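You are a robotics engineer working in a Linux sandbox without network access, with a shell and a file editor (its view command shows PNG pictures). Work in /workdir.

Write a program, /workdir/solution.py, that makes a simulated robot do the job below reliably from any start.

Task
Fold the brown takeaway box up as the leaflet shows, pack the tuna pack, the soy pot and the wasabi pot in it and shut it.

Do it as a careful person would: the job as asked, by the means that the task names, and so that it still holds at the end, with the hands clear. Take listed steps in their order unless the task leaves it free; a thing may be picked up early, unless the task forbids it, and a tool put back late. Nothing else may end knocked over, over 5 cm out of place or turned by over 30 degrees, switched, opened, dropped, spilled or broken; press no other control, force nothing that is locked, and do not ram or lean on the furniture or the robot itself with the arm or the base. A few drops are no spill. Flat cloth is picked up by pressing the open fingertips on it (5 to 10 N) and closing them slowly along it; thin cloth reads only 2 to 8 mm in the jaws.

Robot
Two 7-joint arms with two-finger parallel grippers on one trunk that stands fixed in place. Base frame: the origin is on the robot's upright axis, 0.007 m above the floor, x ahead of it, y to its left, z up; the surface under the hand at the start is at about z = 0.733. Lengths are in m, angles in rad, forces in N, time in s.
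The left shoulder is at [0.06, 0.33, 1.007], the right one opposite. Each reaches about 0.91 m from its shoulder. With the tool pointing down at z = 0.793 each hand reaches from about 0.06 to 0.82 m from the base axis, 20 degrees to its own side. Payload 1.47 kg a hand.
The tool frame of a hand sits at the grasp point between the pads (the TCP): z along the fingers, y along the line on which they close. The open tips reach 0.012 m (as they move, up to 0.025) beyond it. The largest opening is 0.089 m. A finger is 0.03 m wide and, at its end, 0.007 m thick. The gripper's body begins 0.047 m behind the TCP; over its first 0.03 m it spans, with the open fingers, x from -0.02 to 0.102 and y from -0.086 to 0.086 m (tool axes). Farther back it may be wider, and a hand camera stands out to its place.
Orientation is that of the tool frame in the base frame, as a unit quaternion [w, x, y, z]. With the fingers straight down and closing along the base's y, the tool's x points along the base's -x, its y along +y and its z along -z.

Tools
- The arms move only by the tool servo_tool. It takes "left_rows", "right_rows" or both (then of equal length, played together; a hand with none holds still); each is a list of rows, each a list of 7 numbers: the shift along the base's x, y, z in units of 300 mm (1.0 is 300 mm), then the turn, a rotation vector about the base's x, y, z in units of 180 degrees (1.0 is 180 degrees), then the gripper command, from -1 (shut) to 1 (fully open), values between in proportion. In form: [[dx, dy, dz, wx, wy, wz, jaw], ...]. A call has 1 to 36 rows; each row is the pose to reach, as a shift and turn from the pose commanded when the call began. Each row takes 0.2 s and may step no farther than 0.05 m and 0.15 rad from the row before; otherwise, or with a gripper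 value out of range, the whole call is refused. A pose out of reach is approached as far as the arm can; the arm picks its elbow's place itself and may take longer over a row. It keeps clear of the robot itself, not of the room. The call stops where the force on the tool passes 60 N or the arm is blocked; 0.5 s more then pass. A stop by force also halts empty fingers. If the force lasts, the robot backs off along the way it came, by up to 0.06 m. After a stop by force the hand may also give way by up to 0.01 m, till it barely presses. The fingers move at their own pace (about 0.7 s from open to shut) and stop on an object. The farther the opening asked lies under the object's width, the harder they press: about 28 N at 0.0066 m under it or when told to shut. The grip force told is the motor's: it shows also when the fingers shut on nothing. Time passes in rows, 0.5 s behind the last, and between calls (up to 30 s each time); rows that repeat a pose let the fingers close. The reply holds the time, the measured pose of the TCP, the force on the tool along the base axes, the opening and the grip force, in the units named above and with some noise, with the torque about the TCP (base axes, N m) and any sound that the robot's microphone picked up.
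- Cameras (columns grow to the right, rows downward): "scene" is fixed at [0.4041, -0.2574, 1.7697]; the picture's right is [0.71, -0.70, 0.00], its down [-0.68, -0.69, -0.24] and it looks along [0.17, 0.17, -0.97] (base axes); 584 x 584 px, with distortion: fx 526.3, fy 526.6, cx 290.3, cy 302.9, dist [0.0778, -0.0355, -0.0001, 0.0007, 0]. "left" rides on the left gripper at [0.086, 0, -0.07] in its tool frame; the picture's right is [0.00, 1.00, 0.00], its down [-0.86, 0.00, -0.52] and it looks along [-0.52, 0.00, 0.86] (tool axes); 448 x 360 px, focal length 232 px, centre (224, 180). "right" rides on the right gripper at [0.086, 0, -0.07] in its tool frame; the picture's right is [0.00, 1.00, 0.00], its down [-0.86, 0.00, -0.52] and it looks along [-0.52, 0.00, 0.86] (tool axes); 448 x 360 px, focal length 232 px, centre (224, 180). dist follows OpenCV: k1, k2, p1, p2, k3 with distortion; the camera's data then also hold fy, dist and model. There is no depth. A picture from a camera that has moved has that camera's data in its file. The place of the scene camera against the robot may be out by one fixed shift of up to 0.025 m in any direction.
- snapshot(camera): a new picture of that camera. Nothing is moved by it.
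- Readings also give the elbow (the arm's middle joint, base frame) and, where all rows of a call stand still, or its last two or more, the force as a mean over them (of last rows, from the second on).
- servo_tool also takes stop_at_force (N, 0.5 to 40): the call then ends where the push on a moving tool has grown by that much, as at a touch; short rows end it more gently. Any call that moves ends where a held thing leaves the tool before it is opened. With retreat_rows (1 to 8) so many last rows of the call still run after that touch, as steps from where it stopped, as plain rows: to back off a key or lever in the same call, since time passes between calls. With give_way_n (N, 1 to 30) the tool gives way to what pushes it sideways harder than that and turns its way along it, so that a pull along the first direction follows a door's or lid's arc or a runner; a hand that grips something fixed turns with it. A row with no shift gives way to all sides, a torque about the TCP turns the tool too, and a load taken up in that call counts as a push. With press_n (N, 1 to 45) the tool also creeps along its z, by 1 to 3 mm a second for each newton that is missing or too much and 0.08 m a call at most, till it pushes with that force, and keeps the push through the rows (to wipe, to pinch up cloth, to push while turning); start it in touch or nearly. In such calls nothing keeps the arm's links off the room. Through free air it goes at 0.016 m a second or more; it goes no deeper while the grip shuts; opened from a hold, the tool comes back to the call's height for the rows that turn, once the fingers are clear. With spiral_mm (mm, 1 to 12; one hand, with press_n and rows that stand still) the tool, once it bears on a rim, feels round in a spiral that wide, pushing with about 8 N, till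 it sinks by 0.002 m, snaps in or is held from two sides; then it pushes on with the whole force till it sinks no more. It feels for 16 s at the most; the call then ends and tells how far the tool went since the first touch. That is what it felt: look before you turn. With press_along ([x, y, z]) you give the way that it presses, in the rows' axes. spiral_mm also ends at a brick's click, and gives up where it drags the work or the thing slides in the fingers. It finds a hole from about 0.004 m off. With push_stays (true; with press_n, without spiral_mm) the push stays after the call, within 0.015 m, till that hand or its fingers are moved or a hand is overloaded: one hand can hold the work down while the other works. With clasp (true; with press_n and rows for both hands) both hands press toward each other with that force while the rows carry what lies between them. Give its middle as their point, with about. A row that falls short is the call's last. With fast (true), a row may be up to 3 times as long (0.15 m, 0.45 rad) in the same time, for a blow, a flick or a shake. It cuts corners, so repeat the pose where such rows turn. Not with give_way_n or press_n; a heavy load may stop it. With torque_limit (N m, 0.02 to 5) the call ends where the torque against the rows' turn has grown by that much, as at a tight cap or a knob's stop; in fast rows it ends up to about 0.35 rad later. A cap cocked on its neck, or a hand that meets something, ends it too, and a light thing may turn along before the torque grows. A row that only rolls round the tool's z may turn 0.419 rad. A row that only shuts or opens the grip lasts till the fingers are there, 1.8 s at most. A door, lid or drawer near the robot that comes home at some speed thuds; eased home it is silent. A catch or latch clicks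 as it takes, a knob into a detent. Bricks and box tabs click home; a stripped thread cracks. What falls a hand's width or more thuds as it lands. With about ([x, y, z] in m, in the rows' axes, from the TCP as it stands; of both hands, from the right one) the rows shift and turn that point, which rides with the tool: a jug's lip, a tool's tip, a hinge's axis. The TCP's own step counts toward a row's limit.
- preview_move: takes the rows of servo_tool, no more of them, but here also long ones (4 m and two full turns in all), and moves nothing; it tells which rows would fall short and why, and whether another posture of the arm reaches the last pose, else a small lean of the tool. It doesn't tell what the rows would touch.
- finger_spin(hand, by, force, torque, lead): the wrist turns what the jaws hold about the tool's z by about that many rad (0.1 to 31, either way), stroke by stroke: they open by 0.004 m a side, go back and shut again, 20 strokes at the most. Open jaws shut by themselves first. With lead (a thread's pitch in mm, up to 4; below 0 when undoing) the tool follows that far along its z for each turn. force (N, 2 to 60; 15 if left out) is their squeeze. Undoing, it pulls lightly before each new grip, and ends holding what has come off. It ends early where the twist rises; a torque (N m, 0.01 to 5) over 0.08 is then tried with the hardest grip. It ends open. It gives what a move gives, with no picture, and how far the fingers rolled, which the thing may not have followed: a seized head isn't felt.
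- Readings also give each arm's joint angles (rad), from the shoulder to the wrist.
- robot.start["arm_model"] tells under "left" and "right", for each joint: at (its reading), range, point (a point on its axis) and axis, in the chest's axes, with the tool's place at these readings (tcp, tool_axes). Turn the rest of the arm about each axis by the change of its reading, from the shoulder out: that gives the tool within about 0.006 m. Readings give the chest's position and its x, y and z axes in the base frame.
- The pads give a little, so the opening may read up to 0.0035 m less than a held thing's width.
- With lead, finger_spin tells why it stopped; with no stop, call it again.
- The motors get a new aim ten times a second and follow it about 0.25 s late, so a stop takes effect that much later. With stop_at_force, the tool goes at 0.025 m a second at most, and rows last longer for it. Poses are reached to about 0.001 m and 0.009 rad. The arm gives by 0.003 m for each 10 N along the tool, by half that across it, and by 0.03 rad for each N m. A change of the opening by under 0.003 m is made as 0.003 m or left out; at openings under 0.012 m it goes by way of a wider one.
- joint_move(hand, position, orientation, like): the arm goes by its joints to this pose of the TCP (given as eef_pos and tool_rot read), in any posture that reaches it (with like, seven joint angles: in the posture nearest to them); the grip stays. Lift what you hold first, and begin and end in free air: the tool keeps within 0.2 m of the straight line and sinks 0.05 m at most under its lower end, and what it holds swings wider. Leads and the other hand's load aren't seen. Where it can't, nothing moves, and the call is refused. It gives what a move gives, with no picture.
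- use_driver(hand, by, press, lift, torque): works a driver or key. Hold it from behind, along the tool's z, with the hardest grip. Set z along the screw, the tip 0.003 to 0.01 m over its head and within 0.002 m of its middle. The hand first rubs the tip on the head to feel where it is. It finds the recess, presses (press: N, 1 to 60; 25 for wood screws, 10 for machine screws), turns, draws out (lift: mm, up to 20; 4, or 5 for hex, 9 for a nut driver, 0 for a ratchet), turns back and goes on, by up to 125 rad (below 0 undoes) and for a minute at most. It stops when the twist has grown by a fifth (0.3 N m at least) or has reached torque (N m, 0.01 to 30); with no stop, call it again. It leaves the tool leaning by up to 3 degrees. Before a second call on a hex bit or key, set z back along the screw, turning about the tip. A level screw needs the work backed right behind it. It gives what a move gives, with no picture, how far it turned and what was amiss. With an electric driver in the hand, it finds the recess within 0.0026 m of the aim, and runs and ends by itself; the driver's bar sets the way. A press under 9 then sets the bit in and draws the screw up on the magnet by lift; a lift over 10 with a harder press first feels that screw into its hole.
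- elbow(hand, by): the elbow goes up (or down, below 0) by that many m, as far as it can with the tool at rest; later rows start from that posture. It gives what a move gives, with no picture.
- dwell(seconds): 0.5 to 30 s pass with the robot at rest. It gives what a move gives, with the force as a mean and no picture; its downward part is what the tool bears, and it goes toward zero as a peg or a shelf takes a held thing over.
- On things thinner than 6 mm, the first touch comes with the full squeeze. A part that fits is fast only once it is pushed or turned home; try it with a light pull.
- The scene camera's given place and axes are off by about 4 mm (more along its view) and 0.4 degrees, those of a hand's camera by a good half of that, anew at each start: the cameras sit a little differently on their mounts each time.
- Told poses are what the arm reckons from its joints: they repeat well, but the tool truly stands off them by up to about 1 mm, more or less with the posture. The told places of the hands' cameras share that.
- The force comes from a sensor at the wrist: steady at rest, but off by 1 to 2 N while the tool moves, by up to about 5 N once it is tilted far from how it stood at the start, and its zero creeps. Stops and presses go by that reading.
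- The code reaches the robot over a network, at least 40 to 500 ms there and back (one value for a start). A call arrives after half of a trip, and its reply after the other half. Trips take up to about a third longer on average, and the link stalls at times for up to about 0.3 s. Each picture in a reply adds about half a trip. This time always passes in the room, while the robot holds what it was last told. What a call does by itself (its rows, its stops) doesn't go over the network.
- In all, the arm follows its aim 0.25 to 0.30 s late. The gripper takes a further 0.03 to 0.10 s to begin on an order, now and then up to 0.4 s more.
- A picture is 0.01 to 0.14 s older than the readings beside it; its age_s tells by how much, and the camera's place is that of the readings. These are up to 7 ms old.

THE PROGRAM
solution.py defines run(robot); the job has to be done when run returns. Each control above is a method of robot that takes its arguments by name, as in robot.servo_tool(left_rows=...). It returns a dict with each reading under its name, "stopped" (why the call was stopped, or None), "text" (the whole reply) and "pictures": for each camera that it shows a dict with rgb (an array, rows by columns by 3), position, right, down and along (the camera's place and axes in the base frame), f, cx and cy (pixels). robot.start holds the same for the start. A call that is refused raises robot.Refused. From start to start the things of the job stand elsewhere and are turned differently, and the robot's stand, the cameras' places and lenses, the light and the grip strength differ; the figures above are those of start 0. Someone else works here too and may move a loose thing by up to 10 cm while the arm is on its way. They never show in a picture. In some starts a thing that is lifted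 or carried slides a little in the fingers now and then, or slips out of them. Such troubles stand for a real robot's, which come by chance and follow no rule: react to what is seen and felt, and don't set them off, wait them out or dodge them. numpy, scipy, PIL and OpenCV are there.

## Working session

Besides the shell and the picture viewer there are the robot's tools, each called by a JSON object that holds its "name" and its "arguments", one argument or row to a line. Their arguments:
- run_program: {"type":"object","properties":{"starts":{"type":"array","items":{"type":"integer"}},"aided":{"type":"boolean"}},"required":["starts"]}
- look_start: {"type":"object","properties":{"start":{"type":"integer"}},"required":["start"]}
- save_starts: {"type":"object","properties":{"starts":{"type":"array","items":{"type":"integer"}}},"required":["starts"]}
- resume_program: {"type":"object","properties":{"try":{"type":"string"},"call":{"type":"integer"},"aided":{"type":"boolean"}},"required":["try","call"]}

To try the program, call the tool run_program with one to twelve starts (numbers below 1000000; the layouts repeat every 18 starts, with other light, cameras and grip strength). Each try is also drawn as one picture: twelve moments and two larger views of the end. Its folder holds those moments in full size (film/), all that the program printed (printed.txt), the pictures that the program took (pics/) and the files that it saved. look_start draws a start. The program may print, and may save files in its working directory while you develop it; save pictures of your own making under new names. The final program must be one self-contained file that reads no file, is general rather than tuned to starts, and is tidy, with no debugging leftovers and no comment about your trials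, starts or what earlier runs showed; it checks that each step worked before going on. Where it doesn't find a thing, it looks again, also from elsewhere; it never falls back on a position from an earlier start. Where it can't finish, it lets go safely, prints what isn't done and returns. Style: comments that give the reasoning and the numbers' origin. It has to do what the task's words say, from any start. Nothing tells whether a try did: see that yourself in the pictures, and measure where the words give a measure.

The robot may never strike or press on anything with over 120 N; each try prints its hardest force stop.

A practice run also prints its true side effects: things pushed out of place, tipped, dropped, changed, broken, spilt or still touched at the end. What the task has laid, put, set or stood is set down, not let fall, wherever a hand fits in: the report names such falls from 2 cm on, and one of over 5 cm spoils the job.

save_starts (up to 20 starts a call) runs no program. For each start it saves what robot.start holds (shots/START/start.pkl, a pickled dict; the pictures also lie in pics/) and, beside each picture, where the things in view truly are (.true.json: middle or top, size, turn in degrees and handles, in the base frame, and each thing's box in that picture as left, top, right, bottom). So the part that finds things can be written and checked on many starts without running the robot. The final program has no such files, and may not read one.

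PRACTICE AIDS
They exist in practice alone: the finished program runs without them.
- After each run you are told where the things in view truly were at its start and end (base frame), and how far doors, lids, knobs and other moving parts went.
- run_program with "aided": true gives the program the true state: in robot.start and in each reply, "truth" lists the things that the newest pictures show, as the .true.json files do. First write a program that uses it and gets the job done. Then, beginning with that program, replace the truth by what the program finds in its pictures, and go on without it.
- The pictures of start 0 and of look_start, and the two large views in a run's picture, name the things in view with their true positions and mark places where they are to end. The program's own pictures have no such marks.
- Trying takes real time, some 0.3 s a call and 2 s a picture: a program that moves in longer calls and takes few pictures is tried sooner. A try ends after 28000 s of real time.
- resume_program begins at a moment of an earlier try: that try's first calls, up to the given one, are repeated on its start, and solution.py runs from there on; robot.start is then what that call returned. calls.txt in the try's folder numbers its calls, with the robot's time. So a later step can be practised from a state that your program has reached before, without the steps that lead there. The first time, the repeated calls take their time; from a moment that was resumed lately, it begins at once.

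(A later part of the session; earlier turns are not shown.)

```bash
cd /workdir && ls && ls src runs | tail -30 && cat mk L
```

```text
L
L2
dev
kin.py
mk
mont.py
pics
rect.py
runs
shots
solution.py
src
start0
t_f.py
t_ik.py
t_it.py
t_out.py
t_out2.py
t_reach.py
t_v1.py
tab.py
tab2.py
v
029_start1
030_start1
031_start1
032_start1
033_start1
034_start1
035_start1
036_start1
037_start1
038_start1
039_start1
040_start1
041_start1
042_start1
043_start1
044_start1
045_start2
045_start64
045_start8
046_start64

src:
a_geom.py
b_vision.py
c_arms.py
d_job.py
e_fold.py
f_pack.py
g_run.py
z_dev.py
#!/usr/bin/env python3
"""mk [last] [try first]: dev build; mk final: clean build"""
import sys,glob,base64,pickle
a=sys.argv[1:]
src=''.join(open(f).read() for f in sorted(glob.glob('/workdir/src/[a-y]*.py')))
if a==['final']:
    src=''.join(l for l in src.splitlines(True) if not l.rstrip().endswith('#DEV'))
else:
    last=a[0] if a else None; st=first=None
    if len(a)>1:
        first=a[2]; d=glob.glob(f'/workdir/runs/{a[1]}*')[0]; b=open(f'{d}/state_{first}.pkl','rb').read(); st=base64.b64encode(b); print(d,'call',pickle.loads(b)[0])
    src+=open('/workdir/src/z_dev.py').read()+f'STATE={st!r}\nFIRST={first!r}\nLAST={last!r}\n'
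compile(src,'solution.py','exec'); open('/workdir/solution.py','w').write(src)
#!/bin/bash
n=$(ls runs | tail -1 | cut -c1-3); for d in runs/${n}_*; do echo $d; grep -v -e 'held thing' -e '^jm' $d/log.txt | grep -e "${1:-.}" | cut -c1-${2:-220}; done
```

```bash
cd /workdir && cat src/a_geom.py src/b_vision.py
```

```text
"""Fold the takeaway box, pack the tuna pack, the soy pot and the wasabi pot, and shut it.

The card springs back: a crease keeps about 0.6 of the angle it was bent to. Panels that have
to stand by themselves are therefore bent far past the upright, one hand holding the work while
the other folds. One lid wing is left springy on purpose: its friction keeps the lid shut.

Lengths are in m, angles in degrees. The box's own axes have their origin on the table under the
middle of its floor, with x to its far side, y to its front wall and z up.
"""
import re
from typing import NamedTuple

import cv2
import numpy as np
from scipy.optimize import least_squares
from scipy.spatial.transform import Rotation

X, Y, Z = np.eye(3)
HANDS = ("left", "right")


class Trouble(Exception):
    """A step did not come out as it should."""


# ---------------------------------------------------------------------------------- geometry

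def sind(angle):
    return np.sin(np.radians(angle))


def cosd(angle):
    return np.cos(np.radians(angle))


def unit(v):
    return np.asarray(v, float) / np.linalg.norm(v, axis=-1, keepdims=True)


def dot(a, b):
    return np.sum(a * b, axis=-1)


def wrap(angle, period=360):
    return (angle + period / 2) % period - period / 2


def rot(axis, angle):
    return cv2.Rodrigues(unit(axis) * np.radians(angle))[0]


def raised(direction, angle):
    """A level direction turned upward."""
    return direction * cosd(angle) + Z * sind(angle)


def frame(fingers, camera):
    """Tool axes with the fingers pointing one way and the hand's camera to one side."""
    z = unit(fingers)
    x = unit(camera - z * (camera @ z))
    return np.column_stack([x, np.cross(z, x), z])


def leaning(toward, angle, camera):
    """Tool axes with the fingers down and the wrist leaning over toward a side."""
    return frame(-Z * cosd(angle) - unit(toward) * sind(angle), camera)


def tip_length(opening):
    """How far the fingertips reach past the TCP: they swing on links 55 mm long."""
    return np.sqrt(0.055 ** 2 - (opening / 2 - 0.009) ** 2) - 0.0295


class Pose(NamedTuple):
    """Place of the TCP, tool axes and opening of one hand."""
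    p: np.ndarray
    R: np.ndarray
    w: float

    def shifted(self, by):
        return self._replace(p=self.p + by)

    def opened(self, w):
        return self._replace(w=w)

    def swung(self, pivot, axis, angle):
        turn = rot(axis, angle)
        return Pose(pivot + turn @ (self.p - pivot), turn @ self.R, self.w)

    def tips(self):
        return self.p + self.R[:, 2] * tip_length(self.w)


def tips_at(point, R, w=0.0, spot=(0, 0)):
    """The pose that brings a spot of the fingertips (tool x, y from their middle) to a point."""
    return Pose(point - R @ [*spot, tip_length(w)], R, w)


# ----------------------------------------------------------------------------------- the box

# The cut of the blank, measured on pictures of it; its scale is fitted anew in each run.
CARD = 0.003
SIDE_X, END_Y, EAR_Y = 0.0865, 0.0915, 0.088      # creases round the floor, and of the ears
WALL, LID, WING_X, TUCK = 0.0512, 0.1728, 0.082, 0.042   # TUCK: depth of the wings and the flap
RIM = WALL + CARD
NEAR, FAR = -1, 1
SIDE_NAME = {NEAR: "near", FAR: "far"}


class Panel(NamedTuple):
    parent: str
    outward: np.ndarray     # across its crease, in the flat blank
    crease: float           # how far out that crease lies
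    outline: np.ndarray     # convex, counter-clockwise


def cut_blank():
    def panel(parent, outward, crease, corners):
        hull = cv2.convexHull(np.float32(corners))[:, 0]
        return Panel(parent, outward, crease, np.column_stack([hull, np.full(len(hull), CARD / 2)]))

    def strip(parent, way, y0, y1, half0, half1):
        corners = [(s * half, way * y) for s in (-1, 1) for half, y in ((half0, y0), (half1, y1))]
        return panel(parent, way * Y, y0, corners)

    top, end = END_Y + WALL, END_Y + WALL + LID
    panels = {"floor": strip("", 1, -END_Y, END_Y, SIDE_X, SIDE_X),
              "front": strip("floor", 1, END_Y, top, SIDE_X, SIDE_X),
              "top": strip("front", 1, top, 0.1494, 0.084, 0.084),
              "inner": strip("top", 1, 0.1494, 0.198, 0.084, 0.0815),
              "back": strip("floor", -1, END_Y, top, SIDE_X, SIDE_X),
              "lid": strip("back", -1, top, end, WING_X, WING_X),
              "flap": strip("lid", -1, end, end + TUCK, 0.077, 0.066)}
    ear = np.array([(0.089, EAR_Y), (0.089, 0.1465), (0.124, 0.1465), (0.135, 0.126), (0.135, EAR_Y)])
    wing = np.array([(WING_X, 0.149), (0.092, 0.153), (0.102, 0.162), (0.113, 0.175),
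                     (0.124, 0.194), (0.124, 0.295), (WING_X, 0.309)])
    for s, name in SIDE_NAME.items():
        corners = [(s * x, y) for x in (SIDE_X, SIDE_X + WALL) for y in (-EAR_Y, EAR_Y)]
        panels[name + " side"] = panel("floor", s * X, SIDE_X, corners)
        panels[name + " front ear"] = panel(name + " side", Y, EAR_Y, ear * (s, 1))
        panels[name + " back ear"] = panel(name + " side", -Y, EAR_Y, ear * (s, -1))
        panels[name + " wing"] = panel("lid", s * X, WING_X, wing * (s, -1))
    return panels


def sample_edges(panels, gap=0.005):
    """Points along all edges of all panels: the panel's number, the place, the edge's direction."""
    numbers, places, directions = [], [], []
    for number, panel in enumerate(panels.values()):
        for a, b in zip(panel.outline, np.roll(panel.outline, -1, axis=0)):
            count = int(np.linalg.norm(b - a) / gap)
            for t in (np.arange(count) + 0.5) / count:
                numbers.append(number)
                places.append(a + (b - a) * t)
                directions.append(unit(b - a))
    return np.array(numbers), np.array(places), np.array(directions)


PANELS = cut_blank()
EDGE_PANEL, EDGE_PLACE, EDGE_DIRECTION = sample_edges(PANELS)


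class Box(dict):
    """What is known of the box: x, y, yaw, the table's z, its scale and the angle of each crease."""

    def axes(self):
        return rot(Z, self["yaw"])

    def point(self, p):
        return [self["x"], self["y"], self["z"]] + self["scale"] * np.asarray(p, float) @ self.axes().T

    def local(self, p):
        return (p - self.point([0, 0, 0])) @ self.axes() / self["scale"]

    def placements(self):
        """For each panel the matrix and shift that take it from the flat blank to the base frame."""
        placed = {"floor": (self["scale"] * self.axes(), self.point([0, 0, 0]))}
        for name, panel in PANELS.items():
            if panel.parent:
                M, shift = placed[panel.parent]
                fold = rot(np.cross(panel.outward, Z), self[name])
                crease = panel.outward * panel.crease + Z * CARD / 2
                placed[name] = (M @ fold, shift + M @ (crease - fold @ crease))
        return placed

    def edges(self):
        """The edge samples in the base frame: places, directions and their panels' normals."""
        M, shift = (np.array(part)[EDGE_PANEL] for part in zip(*self.placements().values()))
        return (np.einsum("nij,nj->ni", M, EDGE_PLACE) + shift,
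                np.einsum("nij,nj->ni", M, EDGE_DIRECTION), M[:, :, 2])

    def covers(self, eye, points):
        """Whether the lines of sight from the eye through the points meet card."""
        met = np.zeros(len(points), bool)
        for name, (M, shift) in self.placements().items():
            back = np.linalg.inv(M)
            origin, rays = back @ (eye - shift), (points - eye) @ back.T
            reach = (CARD / 2 - origin[2]) / (rays[:, 2] + 1e-12)
            outline = PANELS[name].outline
            inward = np.cross(Z, np.roll(outline, -1, axis=0) - outline)
            depth = (origin + reach[:, None] * rays) @ inward.T - dot(outline, inward)
            met |= (reach > 0) & (depth >= 0).all(axis=1)
        return met


# ------------------------------------------------------------------------------------ vision

class View:
    """A picture with its camera. `mounts` holds each camera's error: a shift and a small turn."""

    def __init__(self, camera, picture, mounts):
        self.camera, self.picture, self.mounts = camera, picture, mounts
        self.axes = np.array([picture[key] for key in ("right", "down", "along")])
        self.rgb = cv2.GaussianBlur(picture["rgb"].astype(np.float32), (0, 0), 0.7) + 5
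        # Card has about 0.45 more of this than the grey table, in any light and any shade.
        self.warmth = np.log(self.rgb[..., 0] / self.rgb[..., 2])
        self.light = np.log(self.rgb.mean(axis=2))

    def eye(self):
        return self.picture["position"] + self.mounts[self.camera][:3] @ self.axes

    def seen(self, points):
        """Points in the camera's own axes."""
        d = (points - self.eye()) @ self.axes.T
        return d + np.cross(d, self.mounts[self.camera][3:])

    def pixel_size(self, points):
        return np.abs(self.seen(points)[..., 2]) / self.picture["f"]

    def sample(self, layer, points):
        """A layer of the picture at a 2-D array of points; NaN for those out of sight."""
        c, d = self.picture, self.seen(points)
        depth = np.maximum(d[..., 2], 1e-4)
        x, y = np.clip(d[..., 0] / depth, -1.2, 1.2), np.clip(d[..., 1] / depth, -1.2, 1.2)
        k1, k2, p1, p2, k3 = c.get("dist", np.zeros(5))
        r2 = x * x + y * y
        radial = 1 + r2 * (k1 + r2 * (k2 + r2 * k3))
        u = c["cx"] + c["f"] * (x * radial + 2 * p1 * x * y + p2 * (r2 + 2 * x * x))
        v = c["cy"] + c.get("fy", c["f"]) * (y * radial + p1 * (r2 + 2 * y * y) + 2 * p2 * x * y)
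        return cv2.remap(layer, np.float32(u - 0.5), np.float32(v - 0.5), cv2.INTER_LINEAR,
                         borderValue=(np.nan,) * 3)


def level_grid(middle, half, cell):
    """A square grid of points round a middle, rows along x and columns along y."""
    steps = np.arange(-round(half / cell), round(half / cell) + 1) * cell
    return middle + steps[:, None, None] * X + steps[None, :, None] * Y


def outline_in(view, box):
    """The edge samples that bound the box in this view: their numbers, places, directions, the
    way out of the card across the line of sight, and how far the card's thickness shows that way."""
    places, directions, normals = box.edges()
    eye = view.eye()
    out = unit(np.cross(directions, places - eye))
    margin = np.maximum(0.004, 3 * view.pixel_size(places))[:, None]
    ahead, behind = (box.covers(eye, places + way * margin * out) for way in (1, -1))
    out[ahead] *= -1
    keep = (ahead != behind) & ~box.covers(eye, places + 0.0003 * out)
    keep &= np.isfinite(view.sample(view.light, places[None])[0])
    return (np.flatnonzero(keep), places[keep], directions[keep], out[keep],
            CARD / 2 * np.abs(dot(normals, out))[keep])


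def search_box(box, views, reach, turn):
    """Moves the box to the place within this reach and turn where its outline best parts warm
    from grey; good to about one cell."""
    cell = 0.005
    middle, steps = box.point([0, 0, CARD]), round(reach / cell)
    turns = np.arange(-turn, turn + 1, 2.0)
    score = np.zeros((len(turns), 2 * steps + 1, 2 * steps + 1), np.float32)
    for view in views:
        _, places, _, out, _ = outline_in(view, box)
        eye, pair = view.eye(), []
        for way in (-1, 1):     # a point just inside and one just outside, cast on the table
            rays = (places + way * 1.3 * cell * out - eye)[::2]
            pair.append(eye + rays * (middle[2] - eye[2]) / np.minimum(rays[:, 2:], -1e-6) - middle)
        pairs = np.stack(pair, axis=1)
        pairs = pairs[np.linalg.norm(pairs, axis=2).max(axis=1) < 0.44]
        warmth = view.sample(view.warmth, level_grid(middle, 0.45 + steps * cell, cell))
        windows = np.lib.stride_tricks.sliding_window_view(warmth, score.shape[1:])
        for k, angle in enumerate(turns):
            for inside, outside in np.rint((pairs @ rot(Z, angle).T + 0.45) / cell).astype(int):
                step = windows[inside[0], inside[1]] - windows[outside[0], outside[1]]
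                score[k] += np.fmin(np.fmax(step, 0.05), 0.3)
    moves = np.stack(np.meshgrid(turns, *[np.arange(-steps, steps + 1) * cell] * 2, indexing="ij"), -1)
    score -= np.abs(moves) @ [0.05, 20, 20]     # of equally good places, take the nearest
    for key, change in zip(("yaw", "x", "y"), moves.reshape(-1, 3)[score.argmax()]):
        box[key] += change


def match_edges(view, box, reach):
    """Seeks the card's edge near each sample of the outline. Gives the samples' numbers, the
    planes of sight on which they were found (camera axes), the thickness shown and the accuracy."""
    numbers, places, directions, out, thickness = outline_in(view, box)
    if not len(numbers):
        return numbers, places, thickness, thickness
    pixel = view.pixel_size(places)[:, None]
    offsets = np.linspace(-1, 1, 41) * np.maximum(reach, 2.5 * pixel)
    line = places[:, None] + (thickness[:, None] + offsets)[..., None] * out[:, None]

    def beside(layer, by):
        points = line + by[..., None] * out[:, None]
        return np.mean([view.sample(layer, points + t * directions[:, None])
                        for t in (-0.0017, 0, 0.0017)], axis=0)

    gap = np.maximum(1.5 * pixel, reach / 8)
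    step = np.nan_to_num(beside(view.warmth, -gap) - beside(view.warmth, gap))
    # Where it is much darker outside, that is a black finger in front of the card.
    step[beside(view.light, 2 * gap + 0.002) < beside(view.light, -2 * gap) - 0.8] = 0
    best = step.argmax(axis=1)
    height = step.max(axis=1)
    close = np.abs(offsets - offsets[np.arange(len(best)), best][:, None]) < 1.5 * gap
    weight = np.maximum(step - 0.7 * height[:, None], 0) * close + 1e-9
    found = (line * weight[..., None]).sum(axis=1) / weight.sum(axis=1)[:, None]
    planes = unit(np.cross(view.seen(found), view.seen(found + 0.01 * directions)))
    planes *= np.sign(dot(planes, view.seen(found + 0.01 * out)))[:, None]
    good = (height > 0.14) & (best > 1) & (best < 39)
    return numbers[good], planes[good], thickness[good], np.hypot(0.0006, 0.4 * pixel[good, 0])


# How far the cameras may sit from their told places (m) and axes (rad), by the robot's data sheet.
MOUNT_PLAY = {"scene": [0.015] * 3 + [0.007] * 3, **dict.fromkeys(HANDS, [0.0025] * 3 + [0.004] * 3)}


def fit_box(box, views, play, calibrate=False):
    """Fits the entries named in `play` (with how far each may be out), and on request the
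    cameras' mounts, to the card's edges. Gives how uncertain each entry still is."""
    mounts = views[0].mounts
    cameras = list(mounts) if calibrate else []
    start = np.concatenate([[box[key] for key in play]] + [mounts[camera] for camera in cameras])
    spread = np.concatenate([list(play.values())] + [MOUNT_PLAY[camera] for camera in cameras])

    def errors(change, matches):
        values = start + change * spread
        box.update(zip(play, values))
        mounts.update(zip(cameras, values[len(play):].reshape(-1, 6)))
        places = box.edges()[0]
        misfit = np.concatenate([(dot(view.seen(places[numbers]), planes) + thickness) / accuracy
                                 for view, (numbers, planes, thickness, accuracy) in zip(views, matches)])
        # Cauchy's loss, so that the edges of an arm in the way count for little.
        return np.concatenate([np.sign(misfit) * np.sqrt(2 * np.log1p(misfit ** 2 / 2)), 2 * change])

    change = np.zeros(len(start))
    for reach in (0.012, 0.007, 0.004, 0.003):
        matches = [match_edges(view, box, reach) for view in views]
        result = least_squares(errors, change, args=(matches,), x_scale="jac", ftol=1e-4, max_nfev=20)
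        change = result.x
        errors(change, matches)
    dev.fit(views, matches, result)  #DEV
    return dict(zip(play, 2 * spread * np.sqrt(np.diag(np.linalg.inv(result.jac.T @ result.jac)))))


def table_front(views, z):
    """The table's front edge as (x at y = 0, slope): the longest straight step from the dark
    floor to the lighter top."""
    cell, middle = 0.004, np.array([0.35, -0.1, z])
    grid = level_grid(middle, 0.45, cell)
    steps = np.zeros(grid.shape[:2], np.float32)
    for view in views:
        blue = np.log(view.sample(view.rgb, grid)[..., 2])
        warmth = view.sample(view.warmth, grid)
        grey = np.abs(warmth - grey_warmth(view)) < 0.17
        steps[3:-3] += np.nan_to_num(np.clip(blue[6:] - blue[:-6], 0, 0.7)) * grey[6:]
    ys, columns = grid[0, :, 1], np.arange(grid.shape[1])
    lines = [(x, slope) for x in np.arange(0.12, 0.56, cell) for slope in np.arange(-0.4, 0.4, 0.01)]
    return max(lines, key=lambda line: steps[
        np.rint((line[0] + line[1] * ys - grid[0, 0, 0]) / cell).astype(int), columns].sum())


def grey_warmth(view):
    """The warmth of grey things in this picture: they are the coolest of what is not dark."""
    return np.percentile(view.warmth[view.light > np.median(view.light) - 0.3], 15)


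TUNA, SOY, WASABI = GOODS = ("tuna pack", "soy pot", "wasabi pot")


class Thing(NamedTuple):
    middle: np.ndarray
    along: np.ndarray       # the direction of its length
    length: float
    width: float


def find_goods(view, middle, half, grey):
    """The goods seen in a level square at their half height: a red block, a black and a green
    disc. `grey` is the table's colour in this camera."""
    cell = 0.001
    grid = level_grid(middle, half, cell)
    r, g, b = np.moveaxis(view.sample(view.rgb, grid) / grey, -1, 0)
    masks = {TUNA: (r > 1.55 * g) & (b > 0.72 * g),
             WASABI: (g > 1.15 * r) & (g > 1.7 * b),
             SOY: (g < 0.5) & (r < 1.5 * g) & (g < 1.5 * b)}
    unseen = cv2.dilate(np.uint8(np.isnan(g)), np.ones((5, 5))) > 0
    found = {}
    for name, mask in masks.items():
        mask = cv2.morphologyEx(np.uint8(mask), cv2.MORPH_CLOSE, disc(7))
        mask = cv2.morphologyEx(mask, cv2.MORPH_OPEN, disc(7))
        blobs = [cv2.convexHull(c) for c in cv2.findContours(mask, cv2.RETR_EXTERNAL, cv2.CHAIN_APPROX_NONE)[0]
                 if cv2.contourArea(c) > 250 and not unseen[c[:, 0, 1], c[:, 0, 0]].any()]
        # A label may part a thing in two.
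        blobs += [cv2.convexHull(np.vstack([a, c])) for i, a in enumerate(blobs) for c in blobs[:i]]
        best = 1.0
        for blob in blobs:
            corners = cv2.boxPoints(cv2.minAreaRect(blob))[:, ::-1] * cell
            short, long = sorted(np.diff(corners[:3], axis=0), key=np.linalg.norm)
            length, width = np.linalg.norm(long), np.linalg.norm(short)
            shape = np.array([length, width, cv2.contourArea(blob) * cell ** 2 / (length * width)])
            usual = (0.102, 0.051, 0.95) if name == TUNA else (0.048, 0.046, 0.8)
            misfit = np.abs((shape - usual) / (0.018, 0.014, 0.1)).max()
            if misfit < best:
                best = misfit
                found[name] = Thing(grid[0, 0] + [*corners.mean(axis=0), 0], unit([*long, 0]), length, width)
    return found


def disc(size):
    return cv2.getStructuringElement(cv2.MORPH_ELLIPSE, (size, size))
```

```bash
cd /workdir && cat src/c_arms.py src/d_job.py
```

```text
# -------------------------------------------------------------------------------------- arms

FINGER_WIDE, FINGER_THICK = 0.015, 0.007    # half a finger's width; its thickness at the tip
STIFFNESS = 1700                            # N/m by which an arm gives way, at its stiffest
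SHOULDER = {"left": np.array([0.06, 0.33]), "right": np.array([0.06, -0.33])}


def turn_between(a, b):
    return Rotation.from_matrix(b.R @ a.R.T).as_rotvec()


def between(a, b, t):
    turn = Rotation.from_rotvec(turn_between(a, b) * t).as_matrix()
    return Pose(a.p + (b.p - a.p) * t, turn @ a.R, a.w + (b.w - a.w) * t)


def straight_rows(start, end, step, turn):
    """Rows that take both hands from one pair of poses to the next in short enough steps."""
    count = max(max(np.linalg.norm(end[h].p - start[h].p) / step,
                    np.linalg.norm(turn_between(start[h], end[h])) / turn) for h in HANDS)
    count = max(1, int(np.ceil(count)))
    return [{h: between(start[h], end[h], (i + 1) / count) for h in HANDS} for i in range(count)]


class Arms:
    """Moves the hands through poses, and keeps track of where they are aimed and what they feel."""

    def __init__(self, robot):
        self.robot, self.reply = robot, robot.start
        self.aim = {hand: self.measured(hand) for hand in HANDS}
        self.zero = {hand: np.zeros(3) for hand in HANDS}
        self.clicks = 0

    def measured(self, hand):
        w, x, y, z = self.reply[hand + "_tool_rot"]
        return Pose(np.array(self.reply[hand + "_eef_pos"]), Rotation.from_quat([x, y, z, w]).as_matrix(),
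                    self.reply[hand + "_opening"])

    def force(self, hand):
        return np.array(self.reply[hand + "_ft_force"]) - self.zero[hand]

    def tare(self, hand):
        """The force reading drifts with the hand's tilt, so it is zeroed in free air before use."""
        self.zero[hand] = np.array(self.reply[hand + "_ft_force"])

    def relaxed(self, hand):
        """Where the hand truly is, without the push that its aim adds."""
        return self.measured(hand).opened(self.aim[hand].w)

    def move(self, ways, step=0.04, turn=0.13, rest=0.0, touch=None):
        """Takes each hand in `ways` through its poses, leg by leg together, and rests there for
        some seconds. A hand without poses keeps its aim, and so its push. With `touch` (N) the
        move ends at a touch, and tells whether there was one."""
        ways = {h: [way] if isinstance(way, Pose) else list(way) for h, way in {**self.aim, **ways}.items()}
        rows = [self.aim]
        for leg in range(max(map(len, ways.values()))):
            end = {hand: way[min(leg, len(way) - 1)] for hand, way in ways.items()}
            rows += straight_rows(rows[-1], end, step, turn)
        rows = rows[1:] + rows[-1:] * round(rest / 0.2)
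        while rows:
            rows = straight_rows(self.aim, rows[0], 0.049, 0.149) + rows[1:]
            done, stopped = self.play(rows[:36], touch)
            if "as much as was asked" in stopped:
                return True
            if stopped and "held thing" not in stopped:     # the steps check their grips themselves
                raise Trouble(stopped)
            rows = rows[done - bool(stopped):]
        return False

    def play(self, rows, touch):
        """One call of the servo tool; gives how many rows ran and why it stopped."""
        arguments = {"stop_at_force": touch} if touch else {}
        for hand, aim in self.aim.items():
            arguments[hand + "_rows"] = [
                np.r_[(row[hand].p - aim.p) / 0.3, turn_between(aim, row[hand]) / np.pi,
                      np.clip(row[hand].w / 0.0445 - 1, -1, 1)].tolist() for row in rows]
        self.reply = self.robot.servo_tool(**arguments)
        text, stopped = self.reply["text"], self.reply["stopped"] or ""
        self.clicks += sum(line.count("click") for line in text.splitlines() if line.startswith("heard"))
        stopped = stopped or "".join(re.findall(r".*out of reach.*", text))
        row = re.search(r"row (\d+)", stopped)
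        done = int(row.group(1)) if row else len(rows)
        moved = [hand for hand in HANDS if np.abs(arguments[hand + "_rows"])[:, :6].max() > 1e-6]
        self.aim = dict(rows[done - 1])
        if stopped:
            for hand in HANDS if "measured one" in stopped else moved:
                self.aim[hand] = self.relaxed(hand)
        return done, stopped

    def go(self, hand, way, **how):
        return self.move({hand: way}, **how)

    def rise(self, hand, by, **how):
        self.go(hand, self.relaxed(hand).shifted(by * Z), **how)

    def grip(self, hand, w):
        """Sets the opening, and gives the one that the fingers reach."""
        self.go(hand, self.aim[hand].opened(w), rest=0.8)
        return self.measured(hand).w

    def push(self, forces):
        """Aims hands that are in touch so much deeper that they push with these forces."""
        for _ in range(2):
            self.move({hand: self.aim[hand].shifted((wanted + self.force(hand)) / STIFFNESS)
                       for hand, wanted in forces.items()}, step=0.005, rest=0.4)

    def touch_down(self, hand, pose, above=0.015):
        """Lowers the hand onto what should be at this pose; gives how much higher it was met."""
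        self.go(hand, pose.shifted(above * Z), rest=0.4)
        self.tare(hand)
        if not self.go(hand, pose.shifted(-max(0.01, 0.8 * above) * Z), step=0.0015, touch=2):
            raise Trouble(f"the {hand} hand met nothing where it was to touch down")
        return self.measured(hand).p[2] - pose.p[2]

    def press(self, hand, pose, force=20, above=0.015):
        self.touch_down(hand, pose, above)
        self.push({hand: -force * Z})

    def unwind(self, hand, pose):
        """Goes to a pose in the plain posture, elbow up and no twist in the arm, from which all
        the later moves stay inside the joints' ranges."""
        side = 1 if hand == "right" else -1
        dx, dy = pose.p[:2] - SHOULDER[hand]
        heading = np.arctan2(dy, dx)
        roll = wrap(np.arctan2(pose.R[1, 0], pose.R[0, 0]) - heading, 2 * np.pi)
        self.reply = self.robot.joint_move(
            hand=hand, position=pose.p.tolist(),
            orientation=np.roll(Rotation.from_matrix(pose.R).as_quat(), 1).tolist(),
            like=np.array([side * heading, 0.2, 0, 1.9, 0, 1.0, -side * roll]).tolist())
        self.aim[hand] = self.relaxed(hand)
        if self.reply["stopped"]:
            raise Trouble(self.reply["stopped"])


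# --------------------------------------------------------------------------------------- job

TABLE_GUESS = 0.74          # the table's height as told, till it has been touched
CAMERA_ON_HAND = np.array([0.086, 0, -0.07])
TIP_GIVE = 0.0007           # how far the fingertips give before a touch is felt
TRAY_FLOOR, GOODS_HEIGHT = 0.004, 0.02

# How the hands stand at the box. The left one works from the front and the right one from the
# lid's end, leaning apart so that both fit over it.
LEFT_HOLDING = leaning(Y, 45, -Y)
LEFT_FOLDING = leaning(Y, 22, X)
LEFT_UPRIGHT = leaning(Y, 0, X)
RIGHT_HOLDING = leaning(-Y, 20, -Y)
RIGHT_FOLDING = leaning(-Y, 10, -Y)
RIGHT_UPRIGHT = leaning(-Y, 0, -Y)


def looking_down(eye, heading):
    """The pose that puts a hand's camera at a point, on the given side of the hand; the lean
    takes up most of the camera's slant."""
    camera = rot(Z, heading) @ X
    R = leaning(-camera, 20, camera)
    return Pose(eye - R @ CAMERA_ON_HAND, R, 0.0)


class Job:
    def __init__(self, robot):
        self.robot, self.arms = robot, Arms(robot)
        self.mounts = {camera: np.zeros(6) for camera in MOUNT_PLAY}
        self.box = Box(dict.fromkeys(PANELS, 0.0), x=0.55, y=-0.1, z=TABLE_GUESS, yaw=0.0, scale=1.0)
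        self.creases = {}       # crease: the angle it should rest at, and how far that may be out
        self.grey = {}          # camera: the table's colour in it

    def at(self, point, R, w=0.0, spot=(0, 0)):
        """A pose of the fingertips, given in the box's axes."""
        return tips_at(self.box.point(point), self.box.axes() @ R, w, spot)

    def way(self, direction):
        return self.box.axes() @ direction

    # ---------------------------------------------------------------------------- looking

    def look(self, cameras=("left", "right", "scene")):
        return [View(camera, self.robot.snapshot(camera=camera)["pictures"][camera], self.mounts)
                for camera in cameras]

    def expect(self, angle, play, *creases):
        self.creases.update(dict.fromkeys(creases, (angle, play)))

    def locate(self):
        """Finds the box anew near where it was."""
        views = self.look()
        self.box.update({name: angle for name, (angle, _) in self.creases.items()})
        dev.keep(self, views)  #DEV
        play = {"x": 0.02, "y": 0.02, "yaw": 5, **{name: p for name, (_, p) in self.creases.items()}}
        search_box(self.box, views, 0.04, 10)
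        doubt = fit_box(self.box, views, play)
        dev.located(self, doubt)  #DEV

    def survey(self):
        """Finds the blank, the goods and the table's edge, and from them the place to work at."""
        poses = {"left": looking_down([0.58, 0.17, TABLE_GUESS + 0.43], 0),
                 "right": looking_down([0.56, -0.3, TABLE_GUESS + 0.43], 0)}
        for hand in HANDS:
            self.arms.unwind(hand, poses[hand])
        self.arms.move(poses, rest=0.6)
        views = self.look()
        search_box(self.box, views[:2], 0.3, 180)
        fit_box(self.box, views[:2], {"x": 0.02, "y": 0.02, "z": 0.02, "yaw": 5})
        self.box["yaw"] = wrap(self.box["yaw"])
        dev.located(self, None)  #DEV
        for view in views:
            _, places, _, out, _ = outline_in(view, self.box)
            self.grey[view.camera] = np.nanmedian(view.sample(view.rgb, (places + 0.02 * out)[None])[0], axis=0)
        self.front = table_front(views, self.box["z"])
        level = self.box["z"] + TRAY_FLOOR + GOODS_HEIGHT / 2
        self.goods = find_goods(views[0], np.array([0.55, 0.15, level]), 0.3, self.grey["left"])
        dev.goods(self.goods)  #DEV
        # The goods lie in a row on a tray that reaches about 0.085 m to either side of them and
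        # 0.055 m beyond.
        ends = [self.goods[name].middle for name in (TUNA, WASABI)]
        row = unit(ends[1] - ends[0])
        self.tray_y = min(end[1] for end in ends) - 0.055 * abs(row[1]) - 0.085 * abs(row[0])
        dev.say("front", self.front, "tray", self.tray_y)  #DEV

    def work_place(self, y, behind_edge):
        edge = self.front[0] + self.front[1] * y
        return np.array([np.clip(0.46, edge + behind_edge, edge + 0.22), y, 0.0])

    def place_blank(self):
        """Slides the blank square to the robot and clear of the tray, where both arms reach it.
        A fingertip in each of two opposite notches cages it, however slippery it is."""
        goal = self.work_place(min(-0.15, self.tray_y - 0.23), 0.135)
        # For each hand: the notch, a spot on the card beside it, the way out of it, the tool's axes.
        notches = {"left": ([-0.0835, 0.1595, 0], [-0.09, 0.115, CARD], [-0.01, 0.01, 0], leaning(-X, 0, -Y)),
                   "right": ([0.112, -0.16, 0], [0.11, -0.115, CARD], [0.014, -0.008, 0], leaning(-X, 14, -Y))}
        spots = {"left": (0, -FINGER_THICK), "right": (0, FINGER_THICK)}
        for _ in range(3):
            start = np.array([self.box[key] for key in ("x", "y", "yaw")])
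            cards = {hand: self.at(card, R, 0, spots[hand]) for hand, (_, card, _, R) in notches.items()}
            self.arms.move({hand: card.shifted(0.05 * Z) for hand, card in cards.items()})
            heights = {hand: self.arms.touch_down(hand, card, 0.02) + TIP_GIVE for hand, card in cards.items()}
            dev.log("touch", "both", np.array(list(heights.values())) * 1000)  #DEV
            ways = {}
            for hand, (notch, _, out, R) in notches.items():
                seated = self.at(notch, R, 0, spots[hand]).shifted(heights[hand] * Z)
                beside = seated.shifted(self.way(out))
                ways[hand] = [cards[hand].shifted(0.012 * Z), beside.shifted(0.012 * Z), beside, beside, seated]
            self.arms.move(ways, step=0.007, rest=0.4)
            dev.log("caged", "both")  #DEV
            self.box["z"] += np.mean(list(heights.values()))
            ways = {hand: [] for hand in HANDS}
            for t in np.linspace(0, 1, 9)[1:]:
                x, y, yaw = start + (goal - start) * t
                # The front corners are drawn back from the tray first, and then kept off it.
                over = y + 0.2 * cosd(yaw) + 0.1 * abs(sind(yaw)) - (self.tray_y - 0.02)
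                y -= max(over, 0) * min(1, 3 * t)
                for hand in HANDS:
                    turned = self.arms.aim[hand].swung(self.box.point([0, 0, 0]), Z, yaw - start[2])
                    ways[hand].append(turned.shifted([x - start[0], y - start[1], 0]))
            self.arms.move(ways, step=0.012, rest=0.4)
            dev.log("dragged", "both")  #DEV
            self.arms.move({hand: self.arms.relaxed(hand).shifted(0.01 * Z) for hand in HANDS}, step=0.008)
            self.box.update(zip(("x", "y", "yaw"), goal))
            self.overlook(0.3, -45, 0)
            self.locate()
            dev.say("goal", goal)  #DEV
            if np.hypot(self.box["x"] - goal[0], self.box["y"] - goal[1]) < 0.012 and abs(self.box["yaw"]) < 3:
                return
        raise Trouble("the blank would not slide to the work place")

    def overlook(self, height, left_heading, right_heading):
        self.arms.move({"left": looking_down(self.box.point([0, 0.13, height]), left_heading),
                        "right": looking_down(self.box.point([0, -0.26, height]), right_heading)}, rest=0.6)

    def calibrate(self):
        """Seen from two heights and two sides, the flat blank shows how the cameras truly sit."""
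        views = []
        for stand in ((0.3, -45, 0), (0.2, 10, 60), (0.2, -100, -90)):
            self.overlook(*stand)
            views += self.look()
        dev.keep(self, views)  #DEV
        seen = Box(self.box)
        search_box(seen, views[2::3], 0.04, 0)
        self.mounts["scene"][:3] = views[2].axes @ (self.box.point([0, 0, 0]) - seen.point([0, 0, 0]))
        fit_box(self.box, views, {"x": 0.02, "y": 0.02, "z": 0.0005, "yaw": 5, "scale": 0.02}, calibrate=True)
        dev.located(self, None)  #DEV
        dev.say(self.box["scale"], {k: np.round(v * 1000, 1) for k, v in self.mounts.items()})  #DEV
```

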